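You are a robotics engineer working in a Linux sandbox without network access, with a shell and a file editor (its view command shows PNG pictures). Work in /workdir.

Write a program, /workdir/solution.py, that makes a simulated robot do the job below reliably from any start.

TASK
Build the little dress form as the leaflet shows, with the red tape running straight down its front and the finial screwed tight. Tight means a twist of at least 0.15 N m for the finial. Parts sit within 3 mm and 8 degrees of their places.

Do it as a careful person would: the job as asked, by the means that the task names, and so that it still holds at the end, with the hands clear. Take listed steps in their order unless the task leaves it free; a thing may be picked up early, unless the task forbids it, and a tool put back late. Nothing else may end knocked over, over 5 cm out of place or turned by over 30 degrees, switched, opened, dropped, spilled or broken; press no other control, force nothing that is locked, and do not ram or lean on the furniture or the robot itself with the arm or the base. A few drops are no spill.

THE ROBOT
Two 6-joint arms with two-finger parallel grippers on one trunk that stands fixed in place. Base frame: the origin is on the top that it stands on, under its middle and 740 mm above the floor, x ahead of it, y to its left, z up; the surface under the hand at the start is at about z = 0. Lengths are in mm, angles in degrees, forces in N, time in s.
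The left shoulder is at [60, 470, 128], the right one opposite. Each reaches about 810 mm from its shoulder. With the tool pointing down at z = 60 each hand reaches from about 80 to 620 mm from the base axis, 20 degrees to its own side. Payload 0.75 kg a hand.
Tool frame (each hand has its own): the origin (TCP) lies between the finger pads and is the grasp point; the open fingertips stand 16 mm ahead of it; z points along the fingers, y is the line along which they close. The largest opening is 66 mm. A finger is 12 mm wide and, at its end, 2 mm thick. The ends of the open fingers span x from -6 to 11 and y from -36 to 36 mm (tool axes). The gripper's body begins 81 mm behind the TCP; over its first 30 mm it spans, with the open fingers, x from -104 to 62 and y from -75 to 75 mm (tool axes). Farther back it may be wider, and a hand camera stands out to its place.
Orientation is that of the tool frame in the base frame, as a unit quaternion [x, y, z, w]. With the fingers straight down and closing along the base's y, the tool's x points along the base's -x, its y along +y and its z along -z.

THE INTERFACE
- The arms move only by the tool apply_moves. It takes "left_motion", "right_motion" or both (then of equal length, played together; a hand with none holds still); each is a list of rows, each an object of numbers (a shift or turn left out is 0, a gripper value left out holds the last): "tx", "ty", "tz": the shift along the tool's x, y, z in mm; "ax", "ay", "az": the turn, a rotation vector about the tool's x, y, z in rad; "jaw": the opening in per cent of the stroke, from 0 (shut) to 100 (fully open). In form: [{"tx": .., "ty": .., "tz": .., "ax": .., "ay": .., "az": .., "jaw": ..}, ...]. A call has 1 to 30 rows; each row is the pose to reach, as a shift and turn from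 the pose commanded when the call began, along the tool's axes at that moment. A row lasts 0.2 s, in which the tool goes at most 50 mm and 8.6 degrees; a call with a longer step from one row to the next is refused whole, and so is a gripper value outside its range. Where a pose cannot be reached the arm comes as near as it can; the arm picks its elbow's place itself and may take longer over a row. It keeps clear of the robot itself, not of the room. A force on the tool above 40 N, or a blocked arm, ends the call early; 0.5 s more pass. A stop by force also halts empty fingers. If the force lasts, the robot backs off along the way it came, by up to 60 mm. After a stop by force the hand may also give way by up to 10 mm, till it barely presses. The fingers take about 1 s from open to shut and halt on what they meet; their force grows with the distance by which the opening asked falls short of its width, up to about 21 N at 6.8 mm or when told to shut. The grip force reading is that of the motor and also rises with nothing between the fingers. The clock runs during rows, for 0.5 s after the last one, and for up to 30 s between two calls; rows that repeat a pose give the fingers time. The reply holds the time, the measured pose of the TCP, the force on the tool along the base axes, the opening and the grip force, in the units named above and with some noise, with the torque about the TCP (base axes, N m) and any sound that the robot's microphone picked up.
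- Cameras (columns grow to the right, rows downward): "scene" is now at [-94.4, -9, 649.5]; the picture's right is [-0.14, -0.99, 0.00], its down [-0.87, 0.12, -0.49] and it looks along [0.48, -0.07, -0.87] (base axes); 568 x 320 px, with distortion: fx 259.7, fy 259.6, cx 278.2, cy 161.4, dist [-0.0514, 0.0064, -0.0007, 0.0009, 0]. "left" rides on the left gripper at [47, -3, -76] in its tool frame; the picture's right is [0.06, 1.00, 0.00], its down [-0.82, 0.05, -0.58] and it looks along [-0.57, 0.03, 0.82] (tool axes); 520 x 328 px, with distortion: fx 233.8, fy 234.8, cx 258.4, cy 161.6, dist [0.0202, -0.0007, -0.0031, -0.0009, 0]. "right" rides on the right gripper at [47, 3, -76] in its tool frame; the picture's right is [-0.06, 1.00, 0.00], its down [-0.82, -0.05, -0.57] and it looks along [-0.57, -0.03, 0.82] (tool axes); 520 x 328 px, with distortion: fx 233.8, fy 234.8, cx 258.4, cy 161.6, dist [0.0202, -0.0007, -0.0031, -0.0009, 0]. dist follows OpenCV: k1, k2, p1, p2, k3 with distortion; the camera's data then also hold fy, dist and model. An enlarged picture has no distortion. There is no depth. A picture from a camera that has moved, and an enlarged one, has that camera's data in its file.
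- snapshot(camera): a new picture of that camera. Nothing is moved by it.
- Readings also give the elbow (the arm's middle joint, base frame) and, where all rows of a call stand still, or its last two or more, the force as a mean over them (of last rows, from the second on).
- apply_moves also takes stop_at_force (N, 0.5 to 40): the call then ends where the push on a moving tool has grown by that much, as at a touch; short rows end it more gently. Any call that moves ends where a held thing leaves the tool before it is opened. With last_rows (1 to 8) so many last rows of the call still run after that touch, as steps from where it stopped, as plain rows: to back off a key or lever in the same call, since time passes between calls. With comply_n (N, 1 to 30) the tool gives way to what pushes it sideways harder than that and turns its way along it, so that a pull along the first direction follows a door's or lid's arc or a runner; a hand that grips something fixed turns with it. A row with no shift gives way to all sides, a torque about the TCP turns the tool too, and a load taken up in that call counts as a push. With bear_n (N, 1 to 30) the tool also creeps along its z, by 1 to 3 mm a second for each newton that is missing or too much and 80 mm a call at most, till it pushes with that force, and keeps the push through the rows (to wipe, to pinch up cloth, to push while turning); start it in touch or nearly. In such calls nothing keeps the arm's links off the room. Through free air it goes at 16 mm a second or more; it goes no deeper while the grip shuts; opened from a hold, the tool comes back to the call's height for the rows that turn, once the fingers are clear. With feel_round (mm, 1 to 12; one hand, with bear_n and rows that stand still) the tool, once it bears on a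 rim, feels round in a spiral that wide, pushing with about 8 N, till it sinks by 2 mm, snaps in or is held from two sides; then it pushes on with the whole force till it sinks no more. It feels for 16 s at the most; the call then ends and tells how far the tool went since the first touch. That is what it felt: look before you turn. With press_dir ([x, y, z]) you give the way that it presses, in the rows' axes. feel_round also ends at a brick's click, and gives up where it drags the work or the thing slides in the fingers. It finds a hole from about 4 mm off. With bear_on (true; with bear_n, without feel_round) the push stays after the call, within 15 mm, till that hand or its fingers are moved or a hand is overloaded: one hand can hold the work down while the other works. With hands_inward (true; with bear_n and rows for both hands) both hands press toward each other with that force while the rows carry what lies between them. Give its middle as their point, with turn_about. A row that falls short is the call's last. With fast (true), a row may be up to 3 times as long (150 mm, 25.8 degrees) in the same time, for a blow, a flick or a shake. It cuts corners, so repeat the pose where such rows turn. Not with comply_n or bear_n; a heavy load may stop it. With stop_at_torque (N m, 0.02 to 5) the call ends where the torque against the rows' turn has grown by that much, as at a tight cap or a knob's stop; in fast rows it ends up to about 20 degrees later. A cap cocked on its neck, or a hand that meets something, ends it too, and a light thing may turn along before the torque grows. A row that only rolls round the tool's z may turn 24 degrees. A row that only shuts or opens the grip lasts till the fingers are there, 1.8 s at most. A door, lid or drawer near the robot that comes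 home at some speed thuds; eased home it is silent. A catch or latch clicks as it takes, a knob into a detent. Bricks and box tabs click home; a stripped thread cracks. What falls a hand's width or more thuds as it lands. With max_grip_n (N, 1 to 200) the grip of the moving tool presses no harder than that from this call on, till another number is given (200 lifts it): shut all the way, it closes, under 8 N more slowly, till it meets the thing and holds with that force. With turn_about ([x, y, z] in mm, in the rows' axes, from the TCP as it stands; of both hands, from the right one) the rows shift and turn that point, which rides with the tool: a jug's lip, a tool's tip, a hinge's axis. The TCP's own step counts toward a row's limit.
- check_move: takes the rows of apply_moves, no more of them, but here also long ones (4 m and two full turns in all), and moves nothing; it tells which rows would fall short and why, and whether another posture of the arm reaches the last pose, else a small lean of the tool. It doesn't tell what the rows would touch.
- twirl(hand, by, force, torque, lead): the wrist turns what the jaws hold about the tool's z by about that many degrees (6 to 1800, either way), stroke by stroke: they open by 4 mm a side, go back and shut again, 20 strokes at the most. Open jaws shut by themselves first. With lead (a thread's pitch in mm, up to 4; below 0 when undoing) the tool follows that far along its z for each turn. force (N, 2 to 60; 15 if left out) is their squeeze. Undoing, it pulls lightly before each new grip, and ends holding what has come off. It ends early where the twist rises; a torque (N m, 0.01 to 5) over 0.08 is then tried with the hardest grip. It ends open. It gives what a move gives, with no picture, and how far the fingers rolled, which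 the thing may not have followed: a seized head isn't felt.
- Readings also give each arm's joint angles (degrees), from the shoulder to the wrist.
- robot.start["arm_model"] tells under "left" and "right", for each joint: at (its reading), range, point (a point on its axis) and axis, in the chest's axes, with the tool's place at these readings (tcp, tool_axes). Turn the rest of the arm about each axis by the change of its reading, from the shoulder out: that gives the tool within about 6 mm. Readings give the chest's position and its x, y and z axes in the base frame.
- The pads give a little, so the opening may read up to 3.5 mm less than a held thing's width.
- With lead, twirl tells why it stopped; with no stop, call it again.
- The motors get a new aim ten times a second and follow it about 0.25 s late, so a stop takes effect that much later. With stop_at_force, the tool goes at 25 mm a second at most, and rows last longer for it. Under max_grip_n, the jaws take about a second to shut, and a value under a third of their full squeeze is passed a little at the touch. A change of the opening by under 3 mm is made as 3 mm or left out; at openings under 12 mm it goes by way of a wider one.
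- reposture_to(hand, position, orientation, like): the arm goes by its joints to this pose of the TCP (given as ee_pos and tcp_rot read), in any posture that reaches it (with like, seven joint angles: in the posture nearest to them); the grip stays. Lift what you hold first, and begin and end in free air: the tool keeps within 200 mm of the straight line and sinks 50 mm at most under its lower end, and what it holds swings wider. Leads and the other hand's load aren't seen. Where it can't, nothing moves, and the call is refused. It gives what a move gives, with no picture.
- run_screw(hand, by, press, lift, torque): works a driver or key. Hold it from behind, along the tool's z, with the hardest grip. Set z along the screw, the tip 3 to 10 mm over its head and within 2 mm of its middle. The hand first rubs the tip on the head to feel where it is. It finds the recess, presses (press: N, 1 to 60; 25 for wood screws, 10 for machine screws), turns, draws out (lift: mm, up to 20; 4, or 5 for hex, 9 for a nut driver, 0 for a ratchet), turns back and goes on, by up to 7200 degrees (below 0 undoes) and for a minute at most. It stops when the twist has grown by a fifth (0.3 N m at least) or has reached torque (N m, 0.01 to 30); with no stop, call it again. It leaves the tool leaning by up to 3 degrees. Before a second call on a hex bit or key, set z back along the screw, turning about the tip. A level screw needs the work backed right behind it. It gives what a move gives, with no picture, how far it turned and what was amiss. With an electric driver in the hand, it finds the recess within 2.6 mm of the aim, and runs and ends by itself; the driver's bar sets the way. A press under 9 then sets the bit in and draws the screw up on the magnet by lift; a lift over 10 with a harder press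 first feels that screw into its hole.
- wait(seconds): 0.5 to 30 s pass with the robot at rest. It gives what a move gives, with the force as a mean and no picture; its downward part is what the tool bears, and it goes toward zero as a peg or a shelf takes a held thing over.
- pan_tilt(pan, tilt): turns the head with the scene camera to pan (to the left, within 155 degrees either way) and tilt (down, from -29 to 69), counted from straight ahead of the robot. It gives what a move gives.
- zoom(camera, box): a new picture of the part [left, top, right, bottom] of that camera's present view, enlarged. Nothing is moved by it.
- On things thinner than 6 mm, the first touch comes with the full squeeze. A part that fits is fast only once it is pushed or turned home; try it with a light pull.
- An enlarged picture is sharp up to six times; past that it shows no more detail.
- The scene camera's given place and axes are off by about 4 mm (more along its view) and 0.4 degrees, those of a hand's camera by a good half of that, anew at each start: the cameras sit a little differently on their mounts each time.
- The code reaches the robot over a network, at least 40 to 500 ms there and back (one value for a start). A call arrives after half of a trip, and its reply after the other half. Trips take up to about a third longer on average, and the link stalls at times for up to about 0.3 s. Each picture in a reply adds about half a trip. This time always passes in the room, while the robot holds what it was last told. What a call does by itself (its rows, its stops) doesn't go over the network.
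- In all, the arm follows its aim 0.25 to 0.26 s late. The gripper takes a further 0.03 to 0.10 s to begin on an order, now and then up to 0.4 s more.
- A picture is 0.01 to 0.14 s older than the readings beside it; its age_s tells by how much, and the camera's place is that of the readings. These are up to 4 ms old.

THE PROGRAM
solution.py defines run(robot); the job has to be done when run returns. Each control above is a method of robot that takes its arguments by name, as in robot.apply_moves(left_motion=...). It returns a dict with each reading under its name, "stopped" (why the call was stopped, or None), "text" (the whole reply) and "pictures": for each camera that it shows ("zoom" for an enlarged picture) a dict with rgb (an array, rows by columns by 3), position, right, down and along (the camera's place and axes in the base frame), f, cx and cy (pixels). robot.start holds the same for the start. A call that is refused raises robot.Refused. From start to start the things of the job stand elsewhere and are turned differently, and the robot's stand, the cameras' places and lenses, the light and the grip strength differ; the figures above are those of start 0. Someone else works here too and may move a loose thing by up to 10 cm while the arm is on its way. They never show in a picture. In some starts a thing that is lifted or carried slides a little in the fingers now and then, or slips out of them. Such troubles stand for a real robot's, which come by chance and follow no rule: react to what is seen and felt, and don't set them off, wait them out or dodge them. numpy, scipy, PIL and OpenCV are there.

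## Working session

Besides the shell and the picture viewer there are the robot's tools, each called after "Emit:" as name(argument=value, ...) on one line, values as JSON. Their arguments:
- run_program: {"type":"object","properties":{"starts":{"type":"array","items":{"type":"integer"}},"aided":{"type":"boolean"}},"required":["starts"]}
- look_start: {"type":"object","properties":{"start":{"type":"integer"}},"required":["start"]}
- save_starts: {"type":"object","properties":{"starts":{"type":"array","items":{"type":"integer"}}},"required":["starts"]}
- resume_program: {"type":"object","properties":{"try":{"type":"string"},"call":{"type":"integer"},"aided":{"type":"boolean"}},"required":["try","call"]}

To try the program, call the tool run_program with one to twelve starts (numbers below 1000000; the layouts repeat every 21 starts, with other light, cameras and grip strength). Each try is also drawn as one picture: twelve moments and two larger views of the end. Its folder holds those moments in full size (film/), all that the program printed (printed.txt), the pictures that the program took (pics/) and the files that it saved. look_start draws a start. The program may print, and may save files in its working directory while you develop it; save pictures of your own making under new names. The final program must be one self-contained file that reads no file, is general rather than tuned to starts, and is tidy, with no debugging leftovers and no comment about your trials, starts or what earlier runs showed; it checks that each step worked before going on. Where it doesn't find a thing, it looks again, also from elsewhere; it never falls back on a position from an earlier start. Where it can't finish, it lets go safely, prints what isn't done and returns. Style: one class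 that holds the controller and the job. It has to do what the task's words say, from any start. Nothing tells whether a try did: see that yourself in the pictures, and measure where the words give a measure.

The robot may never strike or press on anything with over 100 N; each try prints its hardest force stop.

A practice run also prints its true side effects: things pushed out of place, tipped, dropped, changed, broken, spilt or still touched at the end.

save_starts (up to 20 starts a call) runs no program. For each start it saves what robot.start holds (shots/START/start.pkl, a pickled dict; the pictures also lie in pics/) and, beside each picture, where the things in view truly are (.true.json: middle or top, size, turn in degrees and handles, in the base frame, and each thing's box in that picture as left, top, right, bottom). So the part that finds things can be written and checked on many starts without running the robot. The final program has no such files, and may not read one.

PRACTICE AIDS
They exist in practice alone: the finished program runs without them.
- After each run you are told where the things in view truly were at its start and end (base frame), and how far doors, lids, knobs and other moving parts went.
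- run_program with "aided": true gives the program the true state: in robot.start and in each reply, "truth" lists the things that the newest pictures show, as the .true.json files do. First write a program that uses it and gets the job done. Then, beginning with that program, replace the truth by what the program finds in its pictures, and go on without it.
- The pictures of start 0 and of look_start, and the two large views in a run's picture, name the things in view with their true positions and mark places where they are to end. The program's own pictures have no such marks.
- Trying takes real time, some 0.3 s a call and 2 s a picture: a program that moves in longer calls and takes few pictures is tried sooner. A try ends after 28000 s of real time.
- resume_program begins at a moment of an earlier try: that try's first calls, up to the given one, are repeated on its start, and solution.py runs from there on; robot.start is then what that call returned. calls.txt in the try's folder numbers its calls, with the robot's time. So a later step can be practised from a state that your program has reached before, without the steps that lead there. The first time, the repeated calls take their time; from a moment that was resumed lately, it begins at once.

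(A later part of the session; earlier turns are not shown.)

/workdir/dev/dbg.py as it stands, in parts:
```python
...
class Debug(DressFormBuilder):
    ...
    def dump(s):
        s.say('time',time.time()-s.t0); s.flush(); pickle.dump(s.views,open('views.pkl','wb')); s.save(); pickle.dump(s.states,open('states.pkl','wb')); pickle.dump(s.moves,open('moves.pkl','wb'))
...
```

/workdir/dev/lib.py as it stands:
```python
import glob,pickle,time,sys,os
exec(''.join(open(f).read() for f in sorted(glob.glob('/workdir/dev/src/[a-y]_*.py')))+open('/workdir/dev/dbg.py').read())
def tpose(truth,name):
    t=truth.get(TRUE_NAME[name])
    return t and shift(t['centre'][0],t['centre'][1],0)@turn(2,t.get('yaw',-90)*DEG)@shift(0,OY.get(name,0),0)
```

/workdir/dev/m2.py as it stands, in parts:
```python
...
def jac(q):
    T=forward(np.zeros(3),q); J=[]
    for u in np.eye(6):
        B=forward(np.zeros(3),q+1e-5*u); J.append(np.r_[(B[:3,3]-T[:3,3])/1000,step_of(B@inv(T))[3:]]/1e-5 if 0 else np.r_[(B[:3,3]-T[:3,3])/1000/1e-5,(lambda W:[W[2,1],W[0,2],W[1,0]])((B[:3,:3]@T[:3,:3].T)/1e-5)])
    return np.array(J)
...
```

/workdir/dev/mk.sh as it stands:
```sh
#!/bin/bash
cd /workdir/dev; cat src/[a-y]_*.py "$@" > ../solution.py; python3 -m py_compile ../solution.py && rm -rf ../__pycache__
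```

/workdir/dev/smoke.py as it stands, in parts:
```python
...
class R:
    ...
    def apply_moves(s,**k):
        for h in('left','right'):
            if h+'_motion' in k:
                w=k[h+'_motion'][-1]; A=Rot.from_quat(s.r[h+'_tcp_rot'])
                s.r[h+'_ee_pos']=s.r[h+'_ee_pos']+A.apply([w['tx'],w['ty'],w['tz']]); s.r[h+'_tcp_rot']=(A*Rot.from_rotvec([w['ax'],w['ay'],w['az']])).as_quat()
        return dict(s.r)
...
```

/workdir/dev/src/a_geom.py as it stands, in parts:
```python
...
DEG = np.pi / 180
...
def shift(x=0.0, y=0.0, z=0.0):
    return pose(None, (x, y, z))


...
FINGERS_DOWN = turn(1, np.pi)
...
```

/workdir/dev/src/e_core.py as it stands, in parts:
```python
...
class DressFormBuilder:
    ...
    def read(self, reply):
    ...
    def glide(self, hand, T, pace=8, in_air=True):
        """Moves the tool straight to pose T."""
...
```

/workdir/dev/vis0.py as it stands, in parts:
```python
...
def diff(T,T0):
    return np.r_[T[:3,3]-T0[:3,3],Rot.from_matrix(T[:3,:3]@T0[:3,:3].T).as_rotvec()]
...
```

```bash
cd /workdir/dev; cat > m4.py <<'E'
from m2 import *
L=pickle.load(open(f'../runs/{sys.argv[1]}/L.pkl','rb'))
f=lambda v:' '.join('%5.2f'%x for x in v)
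q0=L[0][2]
for i,(tag,rows,q,p,F,M,t,*_) in enumerate(L):
    if int(sys.argv[2])<=i<int(sys.argv[3]): print(i,tag.ljust(5),p,'| q',f((q-q0)/DEG),'| tau',f(-jac(q)@np.r_[F,M]))
E
python3 m4.py 027_start0 0 172
```

```text
0 zero  [199.1, -50.5, 197.3] | q  0.00  0.00  0.00  0.00  0.00  0.00 | tau  0.09  0.50  2.79 -0.00  1.82  0.04
1 zero  [199.1, -50.5, 197.3] | q  0.00  0.00  0.00  0.00  0.00  0.00 | tau -0.18  0.15  2.68 -0.16  1.92  0.01
2 zero  [199.1, -50.5, 197.3] | q  0.00  0.00  0.00  0.00  0.00  0.00 | tau  0.31  0.39  2.88  0.06  1.94  0.00
3 zero  [199.1, -50.5, 197.3] | q  0.00  0.00  0.00  0.00  0.00  0.00 | tau  0.44  0.27  2.79  0.15  1.97  0.03
4 zero  [199.1, -50.5, 197.3] | q  0.00  0.00  0.00  0.00  0.00  0.00 | tau  0.23  0.40  2.80  0.01  1.89  0.00
5 zero  [199.1, -50.5, 197.3] | q  0.00  0.00  0.00  0.00  0.00  0.00 | tau  0.03  0.40  2.91 -0.03  1.97 -0.01
6 zero  [199.1, -50.5, 197.3] | q  0.00  0.00  0.00  0.00  0.00  0.00 | tau  0.57  0.14  2.88  0.20  2.06  0.01
7 zero  [199.1, -50.5, 197.3] | q  0.00  0.00  0.00  0.00  0.00  0.00 | tau  0.21  0.16  2.61  0.02  1.85  0.03
8 zero  [199.0, -50.5, 197.3] | q  0.01 -0.01  0.01  0.00 -0.00  0.01 | tau -0.08  0.20  2.84 -0.11  2.02  0.02
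9 zero  [199.0, -50.5, 197.3] | q  0.01 -0.01  0.01  0.00 -0.00  0.01 | tau -0.03  0.46  2.93 -0.08  1.96  0.02
10 zero  [199.0, -50.5, 197.3] | q  0.01 -0.01  0.01  0.00 -0.00  0.01 | tau -0.13 -0.16  2.55 -0.10  2.00  0.05
11 zero  [199.0, -50.5, 197.3] | q  0.01 -0.01  0.01  0.00 -0.00  0.01 | tau  0.39  0.42  2.80  0.12  1.86  0.04
12 zero3 [199.0, -50.5, 197.3] | q  0.01 -0.01  0.01  0.00 -0.00  0.01 | tau -0.03  0.65  2.95 -0.07  1.86  0.00
13 zero3 [199.0, -50.5, 197.3] | q  0.01 -0.01  0.01  0.00 -0.00  0.01 | tau -0.15 -0.11  2.57 -0.12  1.96  0.03
14 zero3 [199.0, -50.5, 197.3] | q  0.01 -0.01  0.01  0.00 -0.00  0.01 | tau  0.26  0.48  3.02  0.08  2.02  0.01
15 zero3 [199.0, -50.5, 197.3] | q  0.01 -0.01  0.01  0.00 -0.00  0.01 | tau  0.29  0.32  2.60  0.09  1.75  0.03
16 zero3 [199.0, -50.5, 197.3] | q  0.01 -0.01  0.01  0.00 -0.00  0.01 | tau  0.14  0.26  2.81 -0.02  1.99  0.04
17 zero3 [199.0, -50.5, 197.3] | q  0.01 -0.01  0.01  0.00 -0.00  0.01 | tau  0.41  0.68  3.06  0.11  1.94  0.06
18 wait  [199.0, -50.5, 197.3] | q  0.01 -0.01  0.01  0.00 -0.00  0.01 | tau -0.01  0.25  2.76 -0.09  1.94  0.02
19 wait  [199.0, -50.5, 197.3] | q  0.01 -0.01  0.01  0.00 -0.00  0.01 | tau  0.15  0.36  2.84 -0.02  1.93  0.00
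20 wait  [199.0, -50.5, 197.3] | q  0.01 -0.01  0.01  0.00 -0.00  0.01 | tau  0.18  0.10  2.75  0.04  2.02  0.01
21 wait  [199.0, -50.5, 197.3] | q  0.01 -0.01  0.01  0.00 -0.00  0.01 | tau  0.15  0.19  2.73  0.02  1.94  0.04
22 tx    [198.5, -50.2, 197.1] | q  0.09  0.02  0.01  0.00 -0.03  0.09 | tau -0.26  0.06  1.70 -0.18  1.31  0.02
23 tx    [198.5, -50.2, 197.1] | q  0.09  0.02  0.01  0.00 -0.03  0.09 | tau  0.02  0.31  1.71 -0.01  1.16  0.02
24 tx    [198.2, -50.4, 197.9] | q  0.11 -0.04 -0.06  0.00  0.10  0.11 | tau -0.01  0.34  2.90 -0.06  2.06  0.04
25 tx    [198.2, -50.4, 197.9] | q  0.11 -0.04 -0.06  0.00  0.10  0.11 | tau  0.28  0.13  2.61  0.10  1.92  0.02
26 tx    [197.7, -50.2, 197.9] | q  0.18 -0.03 -0.07  0.00  0.10  0.18 | tau -0.15  0.03  1.78 -0.12  1.33  0.03
27 tx    [197.7, -50.2, 197.9] | q  0.18 -0.03 -0.07  0.00  0.10  0.18 | tau  0.42  0.03  1.80  0.15  1.35  0.00
28 tx    [197.7, -50.2, 197.9] | q  0.18 -0.03 -0.07  0.00  0.10  0.18 | tau -0.04 -0.33  1.80 -0.05  1.56  0.04
29 tx    [197.3, -50.2, 197.8] | q  0.23 -0.06 -0.01  0.00  0.07  0.23 | tau  0.38 -0.24  1.83  0.14  1.53  0.02
30 tx    [196.8, -50.0, 197.8] | q  0.30 -0.05 -0.02  0.00  0.07  0.30 | tau  0.58 -0.26  1.56  0.24  1.32  0.01
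31 tx    [196.2, -49.9, 197.9] | q  0.38 -0.07 -0.01  0.00  0.08  0.38 | tau -0.15 -0.03  1.93 -0.14  1.51  0.03
32 tx    [195.9, -49.5, 197.9] | q  0.47 -0.12  0.06 -0.07 -0.08  0.47 | tau  0.17  0.57  2.87 -0.03  1.84 -0.02
33 tx    [195.5, -49.8, 197.0] | q  0.45 -0.18  0.32  0.04 -0.25  0.45 | tau  0.07 -0.18  2.37 -0.08  1.90  0.00
34 tx    [195.5, -49.8, 197.0] | q  0.45 -0.18  0.32  0.04 -0.25  0.45 | tau -0.08  0.20  2.41 -0.08  1.76 -0.03
35 tx    [194.1, -49.4, 197.5] | q  0.69 -0.21  0.27 -0.07 -0.20  0.69 | tau  0.64  0.35  2.61  0.24  1.88  0.04
36 tx    [194.1, -49.4, 197.5] | q  0.69 -0.21  0.27 -0.07 -0.20  0.69 | tau -0.52  0.17  2.58 -0.27  1.94 -0.01
37 tx    [193.9, -49.4, 197.5] | q  0.72 -0.22  0.29 -0.07 -0.21  0.72 | tau  0.24  0.17  2.86  0.08  2.13  0.04
38 tx    [193.9, -49.4, 197.5] | q  0.72 -0.22  0.29 -0.07 -0.21  0.72 | tau  0.10  0.32  2.89 -0.00  2.06  0.03
39 tx    [193.6, -49.2, 197.5] | q  0.76 -0.20  0.26 -0.07 -0.20  0.76 | tau  0.18  0.49  2.30  0.06  1.42  0.01
40 tx    [193.8, -49.3, 197.5] | q  0.73 -0.21  0.27 -0.07 -0.20  0.73 | tau  0.32  0.40  2.84  0.08  2.01  0.02
41 tx    [193.8, -49.3, 197.5] | q  0.73 -0.21  0.27 -0.07 -0.20  0.73 | tau  0.07  0.26  2.76 -0.04  1.99  0.02
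42 tx    [193.8, -49.3, 197.5] | q  0.73 -0.21  0.27 -0.07 -0.20  0.73 | tau  0.24 -0.14  2.43  0.05  1.94  0.02
43 tx    [192.4, -49.2, 197.3] | q  0.91 -0.28  0.41 -0.07 -0.27  0.91 | tau  0.07  0.51  2.84 -0.04  1.89 -0.01
44 tx    [192.4, -49.2, 197.3] | q  0.91 -0.28  0.41 -0.07 -0.27  0.91 | tau -0.12 -0.14  2.50 -0.11  1.97  0.03
45 tx    [192.2, -50.5, 197.4] | q  0.88 -0.55  0.80 -0.07 -0.38  0.89 | tau  0.05  0.79  2.91 -0.00  1.75  0.02
46 tx    [192.2, -50.6, 197.4] | q  0.88 -0.57  0.82 -0.07 -0.39  0.88 | tau  0.35  0.42  2.63  0.12  1.71  0.01
47 -tx   [192.2, -50.6, 197.4] | q  0.88 -0.57  0.82 -0.07 -0.39  0.88 | tau  0.47  0.39  3.05  0.16  2.07  0.02
48 -tx   [192.2, -50.6, 197.4] | q  0.88 -0.57  0.82 -0.07 -0.39  0.88 | tau  0.07  0.02  1.75 -0.01  1.31  0.01
49 -tx   [192.2, -50.6, 197.4] | q  0.88 -0.57  0.82 -0.07 -0.39  0.88 | tau -0.29 -0.45  1.18 -0.19  1.08 -0.01
50 -tx   [192.2, -50.6, 197.4] | q  0.88 -0.57  0.82 -0.07 -0.39  0.88 | tau  0.03 -0.72  1.01 -0.04  1.12 -0.01
51 -tx   [192.5, -50.7, 197.4] | q  0.84 -0.57  0.83 -0.07 -0.39  0.84 | tau -0.18 -0.35  1.10 -0.12  0.97  0.01
52 -tx   [192.7, -50.7, 197.5] | q  0.81 -0.56  0.79 -0.07 -0.37  0.93 | tau  0.15 -0.90  0.16  0.03  0.66 -0.02
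53 -tx   [192.7, -50.7, 197.5] | q  0.81 -0.56  0.79 -0.07 -0.37  0.93 | tau -0.13 -1.18 -0.16 -0.10  0.56 -0.03
54 -tx   [194.0, -50.7, 197.9] | q  0.65 -0.48  0.59 -0.07 -0.25  0.77 | tau -0.16 -1.60 -1.42 -0.18 -0.16 -0.04
55 -tx   [194.4, -50.8, 198.0] | q  0.60 -0.47  0.56 -0.07 -0.23  0.71 | tau -0.25 -0.68  0.40 -0.18  0.63 -0.02
56 -tx   [194.5, -50.8, 198.0] | q  0.59 -0.47  0.56 -0.07 -0.23  0.70 | tau -0.76 -1.28 -1.11 -0.44 -0.18 -0.02
57 -tx   [194.5, -50.8, 198.0] | q  0.59 -0.47  0.56 -0.07 -0.23  0.70 | tau -0.21 -1.79 -1.32 -0.17 -0.06  0.00
58 -tx   [194.5, -50.8, 198.0] | q  0.59 -0.47  0.56 -0.07 -0.23  0.70 | tau -0.31 -0.98 -1.19 -0.22 -0.35 -0.02
59 -tx   [194.5, -50.8, 198.0] | q  0.59 -0.47  0.56 -0.07 -0.23  0.70 | tau -0.07 -1.31 -1.27 -0.11 -0.25 -0.02
60 -tx   [195.7, -51.3, 197.7] | q  0.42 -0.49  0.65 -0.07 -0.30  0.53 | tau -0.27 -1.51 -1.44 -0.23 -0.27 -0.03
61 -tx   [196.6, -51.4, 197.7] | q  0.30 -0.45  0.59 -0.07 -0.28  0.42 | tau -0.37 -1.28 -1.44 -0.21 -0.36 -0.01
62 -tx   [196.6, -51.4, 197.7] | q  0.30 -0.45  0.59 -0.07 -0.28  0.42 | tau -0.24 -1.57 -1.49 -0.18 -0.29 -0.06
63 -tx   [197.5, -52.0, 197.9] | q  0.17 -0.51  0.64 -0.07 -0.27  0.28 | tau  0.11 -1.42 -1.29 -0.02 -0.21 -0.04
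64 -tx   [197.5, -52.0, 197.9] | q  0.17 -0.51  0.64 -0.07 -0.27  0.28 | tau  0.21 -1.31 -1.23  0.00 -0.21 -0.05
65 -tx   [198.7, -51.2, 199.1] | q  0.07 -0.46  0.34 -0.11 -0.27  0.19 | tau  0.09 -1.18 -1.70 -0.03 -0.59 -0.00
66 -tx   [198.7, -51.1, 199.2] | q  0.07 -0.44  0.29 -0.11 -0.24  0.19 | tau -0.01 -1.64 -1.90 -0.02 -0.52 -0.01
67 -tx   [198.7, -51.1, 199.2] | q  0.07 -0.44  0.29 -0.11 -0.24  0.19 | tau -0.28 -2.04 -2.11 -0.17 -0.46 -0.00
68 -tx   [199.9, -50.9, 200.1] | q -0.10 -0.48  0.18 -0.04 -0.31  0.02 | tau -0.42 -1.52 -2.07 -0.22 -0.76 -0.01
69 -tx   [201.0, -51.3, 200.6] | q -0.25 -0.49  0.09 -0.04 -0.22 -0.14 | tau -0.31 -1.00 -1.77 -0.22 -0.73 -0.02
70 -tx   [201.0, -51.3, 200.6] | q -0.25 -0.49  0.09 -0.04 -0.22 -0.14 | tau -0.36 -1.63 -2.06 -0.19 -0.63 -0.01
71 -tx   [202.1, -51.6, 200.4] | q -0.40 -0.47  0.11 -0.04 -0.25 -0.28 | tau -0.04 -1.13 -1.32 -0.05 -0.37 -0.02
72 ty    [202.2, -51.6, 200.4] | q -0.41 -0.47  0.10 -0.04 -0.25 -0.30 | tau -0.16 -1.20 -1.24 -0.12 -0.28 -0.03
73 ty    [202.3, -51.3, 200.9] | q -0.43 -0.48  0.02  0.00 -0.27 -0.31 | tau -0.22 -1.06 -1.96 -0.11 -0.85  0.02
74 ty    [202.3, -51.3, 200.9] | q -0.43 -0.48  0.02  0.00 -0.27 -0.31 | tau  0.13 -1.22 -1.89 -0.01 -0.76 -0.02
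75 ty    [202.5, -50.5, 203.2] | q -0.40 -0.49 -0.40 -0.03 -0.09 -0.29 | tau -0.08 -1.05 -1.75 -0.07 -0.71 -0.01
76 ty    [202.5, -50.5, 203.2] | q -0.40 -0.49 -0.40 -0.03 -0.09 -0.29 | tau -0.36 -0.66 -1.14 -0.20 -0.49 -0.00
77 ty    [202.5, -50.5, 203.2] | q -0.40 -0.49 -0.40 -0.03 -0.09 -0.29 | tau -0.13 -1.08 -1.76 -0.13 -0.72 -0.01
78 ty    [202.5, -50.5, 203.2] | q -0.40 -0.49 -0.40 -0.03 -0.09 -0.29 | tau -0.18 -0.99 -1.69 -0.10 -0.75  0.02
79 ty    [202.5, -50.5, 203.2] | q -0.40 -0.49 -0.40 -0.03 -0.09 -0.29 | tau -0.03 -0.84 -1.72 -0.05 -0.83 -0.04
80 ty    [202.7, -49.8, 204.6] | q -0.38 -0.52 -0.63 -0.07 -0.09 -0.27 | tau -0.34 -0.74 -2.02 -0.18 -1.09 -0.01
81 ty    [202.7, -49.8, 204.7] | q -0.38 -0.52 -0.65 -0.07 -0.07 -0.27 | tau -0.28 -0.80 -2.05 -0.18 -1.06 -0.03
82 ty    [203.0, -49.2, 206.2] | q -0.36 -0.48 -0.99 -0.14  0.09 -0.25 | tau -0.06 -1.08 -2.50 -0.07 -1.29  0.01
83 ty    [203.0, -49.1, 206.3] | q -0.36 -0.46 -1.04 -0.14  0.12 -0.25 | tau  0.48 -0.79 -2.50  0.20 -1.45  0.06
84 ty    [203.0, -49.1, 206.3] | q -0.36 -0.46 -1.04 -0.14  0.12 -0.25 | tau  0.04 -0.82 -2.50  0.02 -1.42  0.02
85 ty    [203.0, -49.1, 206.3] | q -0.36 -0.46 -1.04 -0.14  0.12 -0.25 | tau  0.32 -0.81 -2.60  0.12 -1.52  0.04
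86 ty    [203.0, -48.9, 207.0] | q -0.43 -0.55 -1.04  0.04  0.03 -0.32 | tau  0.15 -0.57 -2.60  0.02 -1.65  0.03
87 ty    [203.0, -48.8, 207.0] | q -0.43 -0.53 -1.07  0.04  0.04 -0.31 | tau  0.07 -1.10 -2.74 -0.02 -1.45  0.02
88 ty    [203.0, -48.8, 207.0] | q -0.43 -0.53 -1.07  0.04  0.04 -0.31 | tau  0.34 -0.85 -2.58  0.10 -1.47  0.03
89 ty    [203.5, -48.0, 209.0] | q -0.42 -0.43 -1.60 -0.03  0.32 -0.31 | tau  0.08 -0.82 -2.81  0.01 -1.70  0.03
90 ty    [202.6, -47.4, 209.1] | q -0.29 -0.37 -1.70 -0.03  0.37 -0.29 | tau -0.26 -0.71 -1.90 -0.15 -1.06  0.03
91 ty    [202.7, -47.3, 209.1] | q -0.30 -0.34 -1.74 -0.03  0.38 -0.30 | tau  0.01 -0.77 -2.70  0.01 -1.66  0.05
92 ty    [202.7, -47.3, 209.1] | q -0.30 -0.34 -1.74 -0.03  0.38 -0.30 | tau -0.13 -0.85 -2.78 -0.07 -1.64  0.02
93 ty    [202.9, -46.4, 209.0] | q -0.28 -0.14 -2.02 -0.03  0.45 -0.29 | tau  0.74 -0.95 -2.74  0.32 -1.61  0.02
94 ty    [202.9, -46.4, 209.1] | q -0.28 -0.14 -2.04 -0.03  0.47 -0.29 | tau  0.20 -1.42 -2.97  0.05 -1.50  0.04
95 ty    [202.9, -46.4, 209.1] | q -0.28 -0.14 -2.04 -0.03  0.47 -0.29 | tau  0.20 -0.65 -2.68  0.05 -1.66 -0.00
96 ty    [202.9, -46.4, 209.1] | q -0.28 -0.14 -2.04 -0.03  0.47 -0.29 | tau  0.46 -1.13 -3.06  0.14 -1.72  0.01
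97 -ty   [202.9, -46.4, 209.1] | q -0.28 -0.14 -2.04 -0.03  0.47 -0.29 | tau  0.14 -0.93 -2.88  0.05 -1.69  0.02
98 -ty   [202.9, -46.3, 209.1] | q -0.28 -0.12 -2.07 -0.03  0.48 -0.28 | tau  0.06 -0.60 -2.77 -0.07 -1.80  0.03
99 -ty   [203.0, -46.3, 209.1] | q -0.29 -0.11 -2.08 -0.03  0.49 -0.30 | tau  0.07 -0.60 -1.70 -0.01 -0.97 -0.00
100 -ty   [203.0, -46.3, 209.1] | q -0.29 -0.11 -2.08 -0.03  0.49 -0.30 | tau  0.23  0.42  0.42  0.08  0.16  0.02
101 -ty   [203.0, -46.3, 209.1] | q -0.29 -0.11 -2.08 -0.03  0.49 -0.30 | tau -0.00 -0.21 -0.26 -0.03 -0.08  0.03
102 -ty   [202.9, -46.5, 208.8] | q -0.29 -0.16 -1.95 -0.03  0.41 -0.29 | tau  0.05  0.97  1.48 -0.01  0.64 -0.00
103 -ty   [202.9, -46.5, 208.8] | q -0.29 -0.16 -1.95 -0.03  0.41 -0.29 | tau  0.05  0.65  1.62 -0.03  0.92  0.01
104 -ty   [202.6, -47.6, 206.6] | q -0.28 -0.07 -1.67 -0.07  0.51 -0.28 | tau  0.19  1.01  1.68  0.05  0.67  0.00
105 -ty   [202.6, -47.7, 206.5] | q -0.27 -0.01 -1.74 -0.11  0.63 -0.27 | tau  0.02  1.03  2.22 -0.05  1.16  0.01
106 -ty   [202.5, -48.1, 205.0] | q -0.30  0.00 -1.47 -0.04  0.49 -0.31 | tau -0.10  0.83  1.75 -0.05  0.82 -0.01
107 -ty   [202.4, -48.3, 204.5] | q -0.30 -0.05 -1.31 -0.04  0.37 -0.30 | tau  0.00  1.27  2.39 -0.09  1.14 -0.03
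108 -ty   [202.4, -48.3, 204.5] | q -0.30 -0.05 -1.31 -0.04  0.37 -0.30 | tau -0.22  0.44  1.84 -0.13  1.13  0.04
109 -ty   [202.4, -48.3, 204.5] | q -0.30 -0.05 -1.31 -0.04  0.37 -0.30 | tau -0.07  0.45  1.82 -0.07  1.11  0.00
110 -ty   [202.2, -49.1, 203.0] | q -0.27 -0.07 -0.99 -0.11  0.30 -0.28 | tau -0.42  0.67  2.33 -0.22  1.41  0.04
111 -ty   [202.0, -49.8, 200.9] | q -0.31 -0.12 -0.51 -0.04  0.01 -0.31 | tau  0.20  0.59  2.48  0.06  1.54 -0.01
112 -ty   [202.4, -50.5, 199.8] | q -0.36 -0.07 -0.37 -0.11  0.04 -0.36 | tau -0.17  0.78  2.72 -0.13  1.62 -0.03
113 -ty   [202.5, -50.8, 199.4] | q -0.41 -0.02 -0.37 -0.04  0.14 -0.30 | tau  0.09  0.49  2.47 -0.01  1.58 -0.03
114 -ty   [202.2, -51.0, 199.3] | q -0.38 -0.08 -0.26 -0.04  0.09 -0.27 | tau  0.16  0.34  2.63  0.06  1.77 -0.03
115 -ty   [202.2, -51.2, 197.8] | q -0.39 -0.12  0.08 -0.04 -0.22 -0.28 | tau -0.32  0.29  2.85 -0.17  2.00 -0.02
116 -ty   [202.9, -52.1, 197.6] | q -0.50 -0.17  0.20 -0.07 -0.17 -0.38 | tau -0.30  0.07  2.60 -0.13  1.93 -0.03
117 -ty   [202.8, -52.1, 197.5] | q -0.54 -0.15  0.19  0.03 -0.14 -0.42 | tau -0.24  0.37  2.89 -0.14  1.97 -0.01
118 -ty   [202.4, -53.1, 197.4] | q -0.48 -0.41  0.58 -0.07 -0.32 -0.36 | tau -0.06  0.42  2.82 -0.07  1.87 -0.03
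119 -ty   [202.4, -53.1, 197.3] | q -0.48 -0.41  0.60 -0.07 -0.34 -0.36 | tau  0.22  0.51  2.73  0.06  1.75 -0.03
120 -ty   [202.4, -53.1, 197.3] | q -0.48 -0.41  0.60 -0.07 -0.34 -0.36 | tau -0.41  0.84  3.14 -0.22  1.89 -0.03
121 -ty   [202.2, -54.1, 197.6] | q -0.50 -0.62  0.86 -0.07 -0.38 -0.38 | tau -0.41  0.16  2.88 -0.23  2.04  0.00
122 tz    [202.2, -54.1, 197.6] | q -0.50 -0.62  0.86 -0.07 -0.38 -0.38 | tau  0.02  0.29  2.67  0.00  1.83 -0.01
123 tz    [202.2, -54.1, 197.6] | q -0.50 -0.62  0.86 -0.07 -0.38 -0.38 | tau -0.41  0.61  2.94 -0.22  1.84  0.00
124 tz    [202.3, -54.1, 196.6] | q -0.51 -0.61  1.03 -0.07 -0.57 -0.39 | tau -0.17  0.20  2.82 -0.11  1.97 -0.05
125 tz    [202.3, -54.1, 196.6] | q -0.51 -0.61  1.03 -0.07 -0.57 -0.39 | tau -0.42  0.55  2.91 -0.23  1.89 -0.03
126 tz    [202.7, -55.1, 195.7] | q -0.60 -0.78  1.45 -0.08 -0.82 -0.48 | tau -0.34  0.18  2.78 -0.21  1.95 -0.05
127 tz    [202.7, -55.1, 195.7] | q -0.60 -0.78  1.45 -0.08 -0.82 -0.48 | tau  0.07  0.03  1.37 -0.03  0.98 -0.02
128 tz    [202.8, -54.7, 195.7] | q -0.60 -0.69  1.33 -0.08 -0.78 -0.48 | tau  0.05  0.77  2.42 -0.03  1.37 -0.03
129 tz    [202.8, -54.7, 195.7] | q -0.60 -0.69  1.33 -0.08 -0.78 -0.48 | tau  0.21 -0.01  1.89  0.03  1.35 -0.01
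130 tz    [202.8, -54.7, 195.7] | q -0.60 -0.69  1.33 -0.08 -0.78 -0.48 | tau -0.25 -0.03  2.22 -0.17  1.64 -0.02
131 tz    [202.8, -54.7, 195.7] | q -0.60 -0.69  1.33 -0.08 -0.78 -0.48 | tau -0.16  0.44  2.55 -0.13  1.64 -0.03
132 tz    [203.0, -55.0, 194.0] | q -0.62 -0.65  1.59 -0.11 -0.98 -0.50 | tau -0.07  0.61  2.92 -0.06  1.84 -0.05
133 tz    [203.0, -55.0, 194.0] | q -0.62 -0.65  1.59 -0.11 -0.98 -0.50 | tau -0.26  0.47  2.89 -0.13  1.87  0.00
134 tz    [203.1, -54.9, 194.0] | q -0.64 -0.71  1.67 -0.08 -1.11 -0.52 | tau  0.32  0.49  2.36  0.11  1.44 -0.01
135 tz    [203.1, -54.9, 194.0] | q -0.64 -0.71  1.67 -0.08 -1.11 -0.52 | tau  0.22  0.08  2.10  0.08  1.45  0.03
136 tz    [203.1, -54.9, 194.0] | q -0.64 -0.71  1.67 -0.08 -1.11 -0.52 | tau  0.33  0.18  2.10  0.12  1.42 -0.03
137 tz    [203.1, -54.9, 194.0] | q -0.64 -0.71  1.67 -0.08 -1.11 -0.52 | tau  0.07  0.40  2.46 -0.01  1.57  0.00
138 tz    [202.9, -55.2, 192.1] | q -0.66 -0.66  1.97 -0.00 -1.31 -0.54 | tau  0.14  0.30  2.73  0.03  1.83 -0.03
139 tz    [202.9, -55.2, 192.0] | q -0.66 -0.66  1.99 -0.00 -1.33 -0.54 | tau -0.04  0.04  1.73 -0.07  1.25 -0.03
140 tz    [202.9, -55.2, 192.0] | q -0.66 -0.66  1.99 -0.00 -1.33 -0.54 | tau -0.11  0.04  1.51 -0.14  1.10 -0.01
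141 tz    [203.0, -54.9, 192.0] | q -0.65 -0.78  2.16 -0.04 -1.64 -0.53 | tau -0.48  0.04  2.44 -0.25  1.76 -0.04
142 tz    [203.0, -54.9, 192.0] | q -0.65 -0.78  2.16 -0.04 -1.64 -0.53 | tau  0.29  0.10  2.10  0.11  1.49  0.03
143 tz    [203.0, -54.9, 192.0] | q -0.65 -0.78  2.16 -0.04 -1.64 -0.53 | tau  0.11  0.22  2.25  0.02  1.52  0.03
144 tz    [203.0, -54.9, 192.0] | q -0.65 -0.78  2.16 -0.04 -1.64 -0.53 | tau  0.03  0.05  2.26 -0.07  1.61 -0.01
145 tz    [203.0, -54.8, 191.5] | q -0.64 -0.76  2.23 -0.04 -1.72 -0.52 | tau -0.34  0.31  2.44 -0.21  1.61 -0.02
146 tz    [203.1, -54.7, 191.3] | q -0.65 -0.73  2.22 -0.04 -1.75 -0.53 | tau  0.14  0.38  2.41  0.03  1.55  0.02
147 -tz   [203.1, -54.6, 191.2] | q -0.65 -0.71  2.21 -0.04 -1.76 -0.53 | tau -0.02  0.16  1.56 -0.03  1.12  0.02
148 -tz   [203.1, -54.6, 191.2] | q -0.65 -0.71  2.21 -0.04 -1.76 -0.53 | tau  0.02 -0.76  0.27 -0.01  0.73 -0.01
149 -tz   [203.1, -54.6, 191.2] | q -0.65 -0.71  2.21 -0.04 -1.76 -0.53 | tau -0.46 -0.91  0.39 -0.27  0.89 -0.03
150 -tz   [203.1, -54.7, 191.3] | q -0.65 -0.73  2.22 -0.04 -1.75 -0.53 | tau -0.26 -0.64  1.06 -0.20  1.34 -0.04
151 -tz   [202.9, -55.3, 191.3] | q -0.63 -0.78  2.30 -0.08 -1.66 -0.51 | tau -0.05 -1.05  0.17 -0.06  0.86 -0.02
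152 -tz   [202.8, -55.4, 191.3] | q -0.66 -0.71  2.19 -0.00 -1.48 -0.54 | tau -0.16 -1.49 -0.80 -0.12  0.34 -0.02
153 -tz   [202.7, -55.9, 191.3] | q -0.65 -0.73  2.23 -0.04 -1.39 -0.53 | tau  0.13 -1.59 -0.73  0.04  0.42 -0.02
154 -tz   [202.9, -56.1, 191.5] | q -0.68 -0.76  2.23 -0.04 -1.36 -0.56 | tau -0.19 -1.39 -0.41 -0.04  0.60 -0.00
155 -tz   [202.7, -55.8, 192.5] | q -0.65 -0.72  1.98 -0.04 -1.15 -0.53 | tau  0.07 -1.63 -1.35  0.02 -0.02 -0.02
156 -tz   [202.8, -55.8, 192.7] | q -0.66 -0.71  1.93 -0.04 -1.11 -0.54 | tau -0.20 -0.83  0.34 -0.07  0.89 -0.02
157 -tz   [202.8, -55.8, 192.7] | q -0.66 -0.71  1.93 -0.04 -1.11 -0.54 | tau -0.49 -0.94  0.05 -0.19  0.69  0.02
158 -tz   [202.8, -55.8, 192.7] | q -0.66 -0.71  1.93 -0.04 -1.11 -0.54 | tau -0.36 -1.33 -0.17 -0.15  0.74 -0.04
159 -tz   [202.8, -56.0, 194.0] | q -0.67 -0.76  1.75 -0.04 -0.88 -0.55 | tau -0.22 -1.64 -1.31 -0.09  0.02 -0.04
160 -tz   [202.8, -56.1, 194.0] | q -0.67 -0.78  1.78 -0.04 -0.89 -0.55 | tau -0.06 -1.82 -1.29 -0.02  0.12 -0.01
161 -tz   [202.8, -56.5, 194.0] | q -0.72 -0.75  1.74  0.03 -0.74 -0.60 | tau  0.15 -1.39 -0.78  0.08  0.30 -0.03
162 -tz   [202.9, -56.4, 194.7] | q -0.68 -0.76  1.61 -0.08 -0.64 -0.56 | tau -0.26 -1.78 -1.48 -0.13 -0.06 -0.05
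163 -tz   [203.1, -55.9, 195.9] | q -0.70 -0.73  1.34 -0.04 -0.50 -0.58 | tau -0.25 -1.27 -1.01 -0.15  0.04 -0.04
164 -tz   [203.2, -56.0, 195.9] | q -0.72 -0.74  1.36 -0.04 -0.51 -0.60 | tau -0.35 -1.15 -0.18 -0.16  0.62  0.02
165 -tz   [203.3, -55.4, 198.0] | q -0.72 -0.70  0.89 -0.01 -0.20 -0.60 | tau -0.11 -1.73 -1.46 -0.03 -0.08 -0.01
166 -tz   [203.5, -55.5, 198.0] | q -0.75 -0.70  0.90 -0.01 -0.20 -0.63 | tau -0.38 -1.39 -0.55 -0.14  0.50 -0.00
167 -tz   [203.5, -55.9, 198.4] | q -0.75 -0.70  0.83 -0.04 -0.02 -0.63 | tau  0.02 -1.45 -1.18  0.00 -0.01 -0.00
168 -tz   [203.5, -55.9, 198.4] | q -0.75 -0.70  0.83 -0.04 -0.02 -0.63 | tau -0.22 -1.46 -1.31 -0.10 -0.08 -0.05
169 -tz   [203.6, -56.1, 198.3] | q -0.77 -0.74  0.89 -0.04 -0.05 -0.65 | tau -0.33 -1.46 -1.02 -0.07  0.12  0.01
170 -tz   [203.4, -56.5, 198.5] | q -0.79 -0.72  0.84  0.03  0.14 -0.68 | tau -0.14 -1.70 -1.38 -0.07 -0.00 -0.05
171 -tz   [203.4, -56.5, 198.5] | q -0.78 -0.64  0.72 -0.01  0.28 -0.66 | tau -0.23 -1.60 -1.15 -0.08  0.11 -0.02
```

```bash
cd /workdir/dev; cat > e11.py <<'E'
def work(s):
    h='right'; a=s.arms[h]; L=[]
    s.glide(h,shift(200,-100,200)@FINGERS_DOWN,20)
    def do(tag,rows,**o):
        r=s.read(s.robot.apply_moves(right_motion=rows,**o))
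        L.append((tag,rows,a.q.copy(),r['right_ee_pos'],r.get('right_mean force',r['right_force']),r['right_moment'],r['time_s'],r['right_tcp_rot'],r['right_joint angles']))
    R=lambda u:dict(tx=2.0*u,ty=2.5*u,tz=-1.0*u)
    for k in range(25): do('tiny',[{'tx':0.01}]*3)
    for k in range(25): do('one',[R(1)])
    for k in range(25): do('rep',[R(-1)]*4)
    for k in range(25): do('three',[R(1/3),R(2/3),R(1)])
    for k in range(25): do('saf',[R(-1)],stop_at_force=40)
    for k in range(25): do('fast',[R(1)],fast=True)
    for k in range(12): do('t30',[{'tx':0.01*j} for j in range(1,16)])
    pickle.dump(L,open('L.pkl','wb'))
E
./mk.sh dbg.py e11.py
cat > m5.py <<'E'
from m2 import *
L=pickle.load(open(f'../runs/{sys.argv[1]}/L.pkl','rb'))
for tag in dict.fromkeys(l[0] for l in L):
    P=np.array([l[3] for l in L if l[0]==tag]); F=np.array([l[4] for l in L if l[0]==tag]); t=np.array([l[6] for l in L if l[0]==tag]); k=np.arange(len(P))
    print(tag,'dt',np.diff(t).mean().round(2))
    r=np.array([P[:,i]-np.polyval(np.polyfit(k[5:],P[5:,i],2),k) for i in range(3)])
    for i in range(3): print('  ',' '.join('%4.1f'%v for v in r[i]),' sd %.2f'%r[i,5:].std())
    if tag in('tiny','t30'):
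        for i in range(3): print(' F',' '.join('%4.1f'%v for v in F[:,i]))
E
```

```text
(no output)
```

Emit:
run_program(starts=[0], aided=true)

```text
start 0: the program ran to its end; ended at 202 s after 163 calls; force stops 0; side effects: none; picture: runs/028_start0/film.png
truly, at the start (base frame, mm): turned column middle [98.0, 118.0, 32.0], turned 6.0 degrees; hem plate middle [25.0, -260.0, 14.0], turned 99.0 degrees; hip section middle [240.0, 124.0, 30.0], turned 7.0 degrees; waist section middle [247.0, -175.0, 26.0], turned 16.0 degrees; bust section middle [216.0, 306.0, 25.0], turned -85.0 degrees; shoulder section middle [116.0, -304.0, 33.0], turned -76.0 degrees; neck piece middle [21.0, -84.0, 9.0], turned -30.0 degrees; neck cap middle [41.0, 171.0, 5.0], turned 60.0 degrees; finial middle [103.0, 314.0, 15.0], turned 65.0 degrees; iron foot middle [180.0, 0.0, 17.0], turned -90.0 degrees; leaflet middle [483.0, 284.0, 133.0], turned -93.0 degrees
truly, at the end (base frame, mm): turned column middle [98.0, 118.0, 32.0], turned 6.0 degrees; hem plate middle [25.0, -260.0, 14.0], turned 99.0 degrees; hip section middle [240.0, 124.0, 30.0], turned 7.0 degrees; waist section middle [247.0, -175.0, 26.0], turned 16.0 degrees; bust section middle [216.0, 306.0, 25.0], turned -85.0 degrees; shoulder section middle [116.0, -304.0, 33.0], turned -76.0 degrees; neck piece middle [21.0, -84.0, 9.0], turned -30.0 degrees; neck cap middle [41.0, 171.0, 5.0], turned 60.0 degrees; finial middle [103.0, 314.0, 15.0], turned 65.0 degrees; iron foot middle [180.0, 0.0, 17.0], turned -90.0 degrees; leaflet middle [483.0, 284.0, 133.0], turned -93.0 degrees
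```

```bash
cd /workdir/dev; python3 m5.py 028_start0
```

```text
tiny dt 1.2
    0.0  0.0  0.0  0.0  0.0  0.0  0.0  0.0  0.0  0.0  0.0  0.0  0.0  0.0  0.0  0.0  0.0  0.0  0.0  0.0  0.0  0.0  0.0  0.0  0.0  sd 0.00
    0.0  0.0  0.0  0.0  0.0 -0.0 -0.0 -0.0 -0.0 -0.0 -0.0  0.0  0.0  0.0  0.0  0.0  0.0  0.0 -0.1 -0.0 -0.0 -0.0 -0.0  0.0  0.0  sd 0.02
    0.0  0.0  0.0  0.0  0.0  0.0  0.0  0.0  0.0  0.0  0.0  0.0  0.0  0.0  0.0  0.0  0.0  0.0  0.0  0.0  0.0  0.0  0.0  0.0  0.0  sd 0.00
 F  3.2  3.9  3.6  3.7  3.8  3.7  3.5  3.8  3.4  3.8  3.6  3.5  3.8  3.6  3.9  3.4  3.7  3.5  3.3  3.5  3.1  3.7  3.7  3.7  3.3
 F  8.3  8.1  8.4  8.2  8.4  8.6  8.2  8.4  8.3  8.3  8.4  8.2  8.2  8.2  8.1  8.3  8.2  8.0  8.2  8.2  8.3  8.2  8.2  8.4  7.9
 F  2.4  2.7  2.4  2.4  2.5  2.4  2.5  2.5  2.5  2.6  2.5  2.3  2.5  2.5  2.5  2.4  2.6  2.4  2.4  2.4  2.5  2.5  2.4  2.3  2.5
one dt 0.8
    1.5  1.0  1.1  0.6 -0.1 -0.2 -0.6  0.7 -0.2  0.1  0.1  0.2  0.4  0.5 -0.4 -0.1 -0.1 -0.3 -0.4 -0.2  0.2 -0.1  0.3 -0.2  0.3  sd 0.32
    1.7  1.3  0.8  0.5  0.1 -0.2 -0.1 -0.2  0.2  0.2  0.2  0.5 -0.0 -0.2  0.2  0.2  0.1 -0.4 -0.6 -0.3  0.1  0.2  0.1 -0.2  0.3  sd 0.26
   -9.3 -8.0 -5.8 -3.4 -2.0  0.2  0.1  0.2 -0.5  0.1 -0.4  0.2 -0.0  0.2 -0.4  0.2 -0.1  0.6 -0.1 -0.1  0.3 -0.2 -0.1 -0.1  0.0  sd 0.25
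rep dt 1.4
    0.9  0.4  0.7  0.7 -0.5 -0.2  0.4  0.1 -0.4  0.1  0.2  0.0 -0.3 -0.3 -0.1  0.0  0.4  0.4  0.3 -0.4 -0.4 -0.2  0.5 -0.3  0.0  sd 0.29
   -0.9 -0.9  0.0  0.7  0.4  0.1  0.6 -0.4 -0.2 -0.7 -0.2 -0.0  0.1  0.8 -0.1  0.5  0.1 -0.4 -0.8  0.4  0.1 -0.0  0.0  0.1 -0.1  sd 0.39
   12.6  7.4  4.0  1.6  0.9  0.1  0.1 -0.2 -0.0  0.1  0.2  0.1 -0.2 -0.2 -0.4  0.1  0.3  0.4  0.4 -0.2 -0.7  0.2 -0.0  0.2 -0.0  sd 0.26
three dt 1.2
   -0.9 -0.6 -0.6 -0.3 -1.1  0.3 -0.2 -0.3 -0.1  0.2 -0.2  0.2 -0.1  0.1 -0.3  0.5  0.0  0.1 -0.1 -0.1 -0.5  0.3  0.4 -0.2  0.0  sd 0.26
    2.6  2.0  1.3  0.9  0.3 -0.3  0.3 -0.4  0.3 -0.1  0.0  0.6  0.3 -0.2  0.1 -0.1 -0.5 -0.3  0.4 -0.2 -0.4  0.3  0.6 -0.2 -0.1  sd 0.33
   -9.3 -7.5 -5.2 -3.0 -0.7 -0.0  0.2 -0.2  0.0  0.2 -0.4 -0.5  0.3 -0.1  0.5  0.4 -0.0 -0.4  0.3 -0.1 -0.6 -0.3  0.7  0.3 -0.3  sd 0.35
saf dt 0.8
    0.2 -1.0 -0.7  0.0  0.4 -0.1  0.4 -0.3 -0.1 -0.7  0.2  0.6  0.2  0.3  0.1 -0.1  0.2 -0.5 -0.2 -0.4 -0.1  0.3  0.3 -0.3  0.2  sd 0.33
   -3.1 -2.5 -1.4 -0.4  0.3  0.5 -0.2 -0.3  0.0 -0.2  0.2 -0.2 -0.3 -0.1  0.0  0.2  0.1 -0.0  0.2  0.4  0.2 -0.3 -0.6  0.1  0.0  sd 0.27
   14.8 10.6  7.3  1.7  0.7  0.7 -0.0 -0.4 -0.3 -0.0 -0.1 -0.1  0.0 -0.3 -0.4  0.5  0.3 -0.3  0.4 -0.2  0.5  0.0  0.3 -0.2 -0.5  sd 0.33
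fast dt 0.8
    1.2  1.3  1.4  0.7  0.7 -0.1 -0.0 -0.0 -0.2  0.5 -0.1  0.3  0.0 -0.1 -0.6  0.1 -0.0  0.3 -0.0  0.5 -0.4 -0.6 -0.1  0.5 -0.0  sd 0.30
    3.6  3.1  2.2  1.2  0.8  0.4  0.0 -0.0 -0.3 -0.1 -0.2 -0.2 -0.0  0.1 -0.0  0.1  0.6 -0.0 -0.1  0.2 -0.1 -0.3  0.4 -0.0 -0.2  sd 0.22
   -10.5 -7.8 -6.6 -5.0 -2.2 -0.4  0.5  0.1 -0.5 -0.3  0.2 -0.1  0.5  0.8 -0.0  0.2 -0.2 -0.9  0.0  0.2 -0.4 -0.3 -0.0  0.1  0.4  sd 0.39
t30 dt 3.6
   -1.6 -1.5 -1.0 -0.6 -0.2  0.1 -0.2 -0.0  0.1  0.1  0.0 -0.1  sd 0.11
   -1.2 -0.4 -0.2 -0.1 -0.0  0.0 -0.0 -0.0  0.0  0.0  0.0 -0.0  sd 0.02
    1.5  0.5  0.3  0.2  0.1 -0.0  0.1  0.0 -0.0 -0.0 -0.0  0.0  sd 0.04
 F -1.6 -1.2 -1.2 -1.4 -1.6 -1.2 -1.0 -1.1 -1.0 -0.9 -1.0 -0.9
 F -9.2 -9.2 -9.0 -9.0 -8.9 -9.0 -7.3 -7.2 -7.0 -7.1 -7.2 -7.1
 F -5.0 -4.6 -4.7 -4.7 -4.9 -4.4 -3.7 -3.5 -3.4 -3.5 -3.8 -3.5
```

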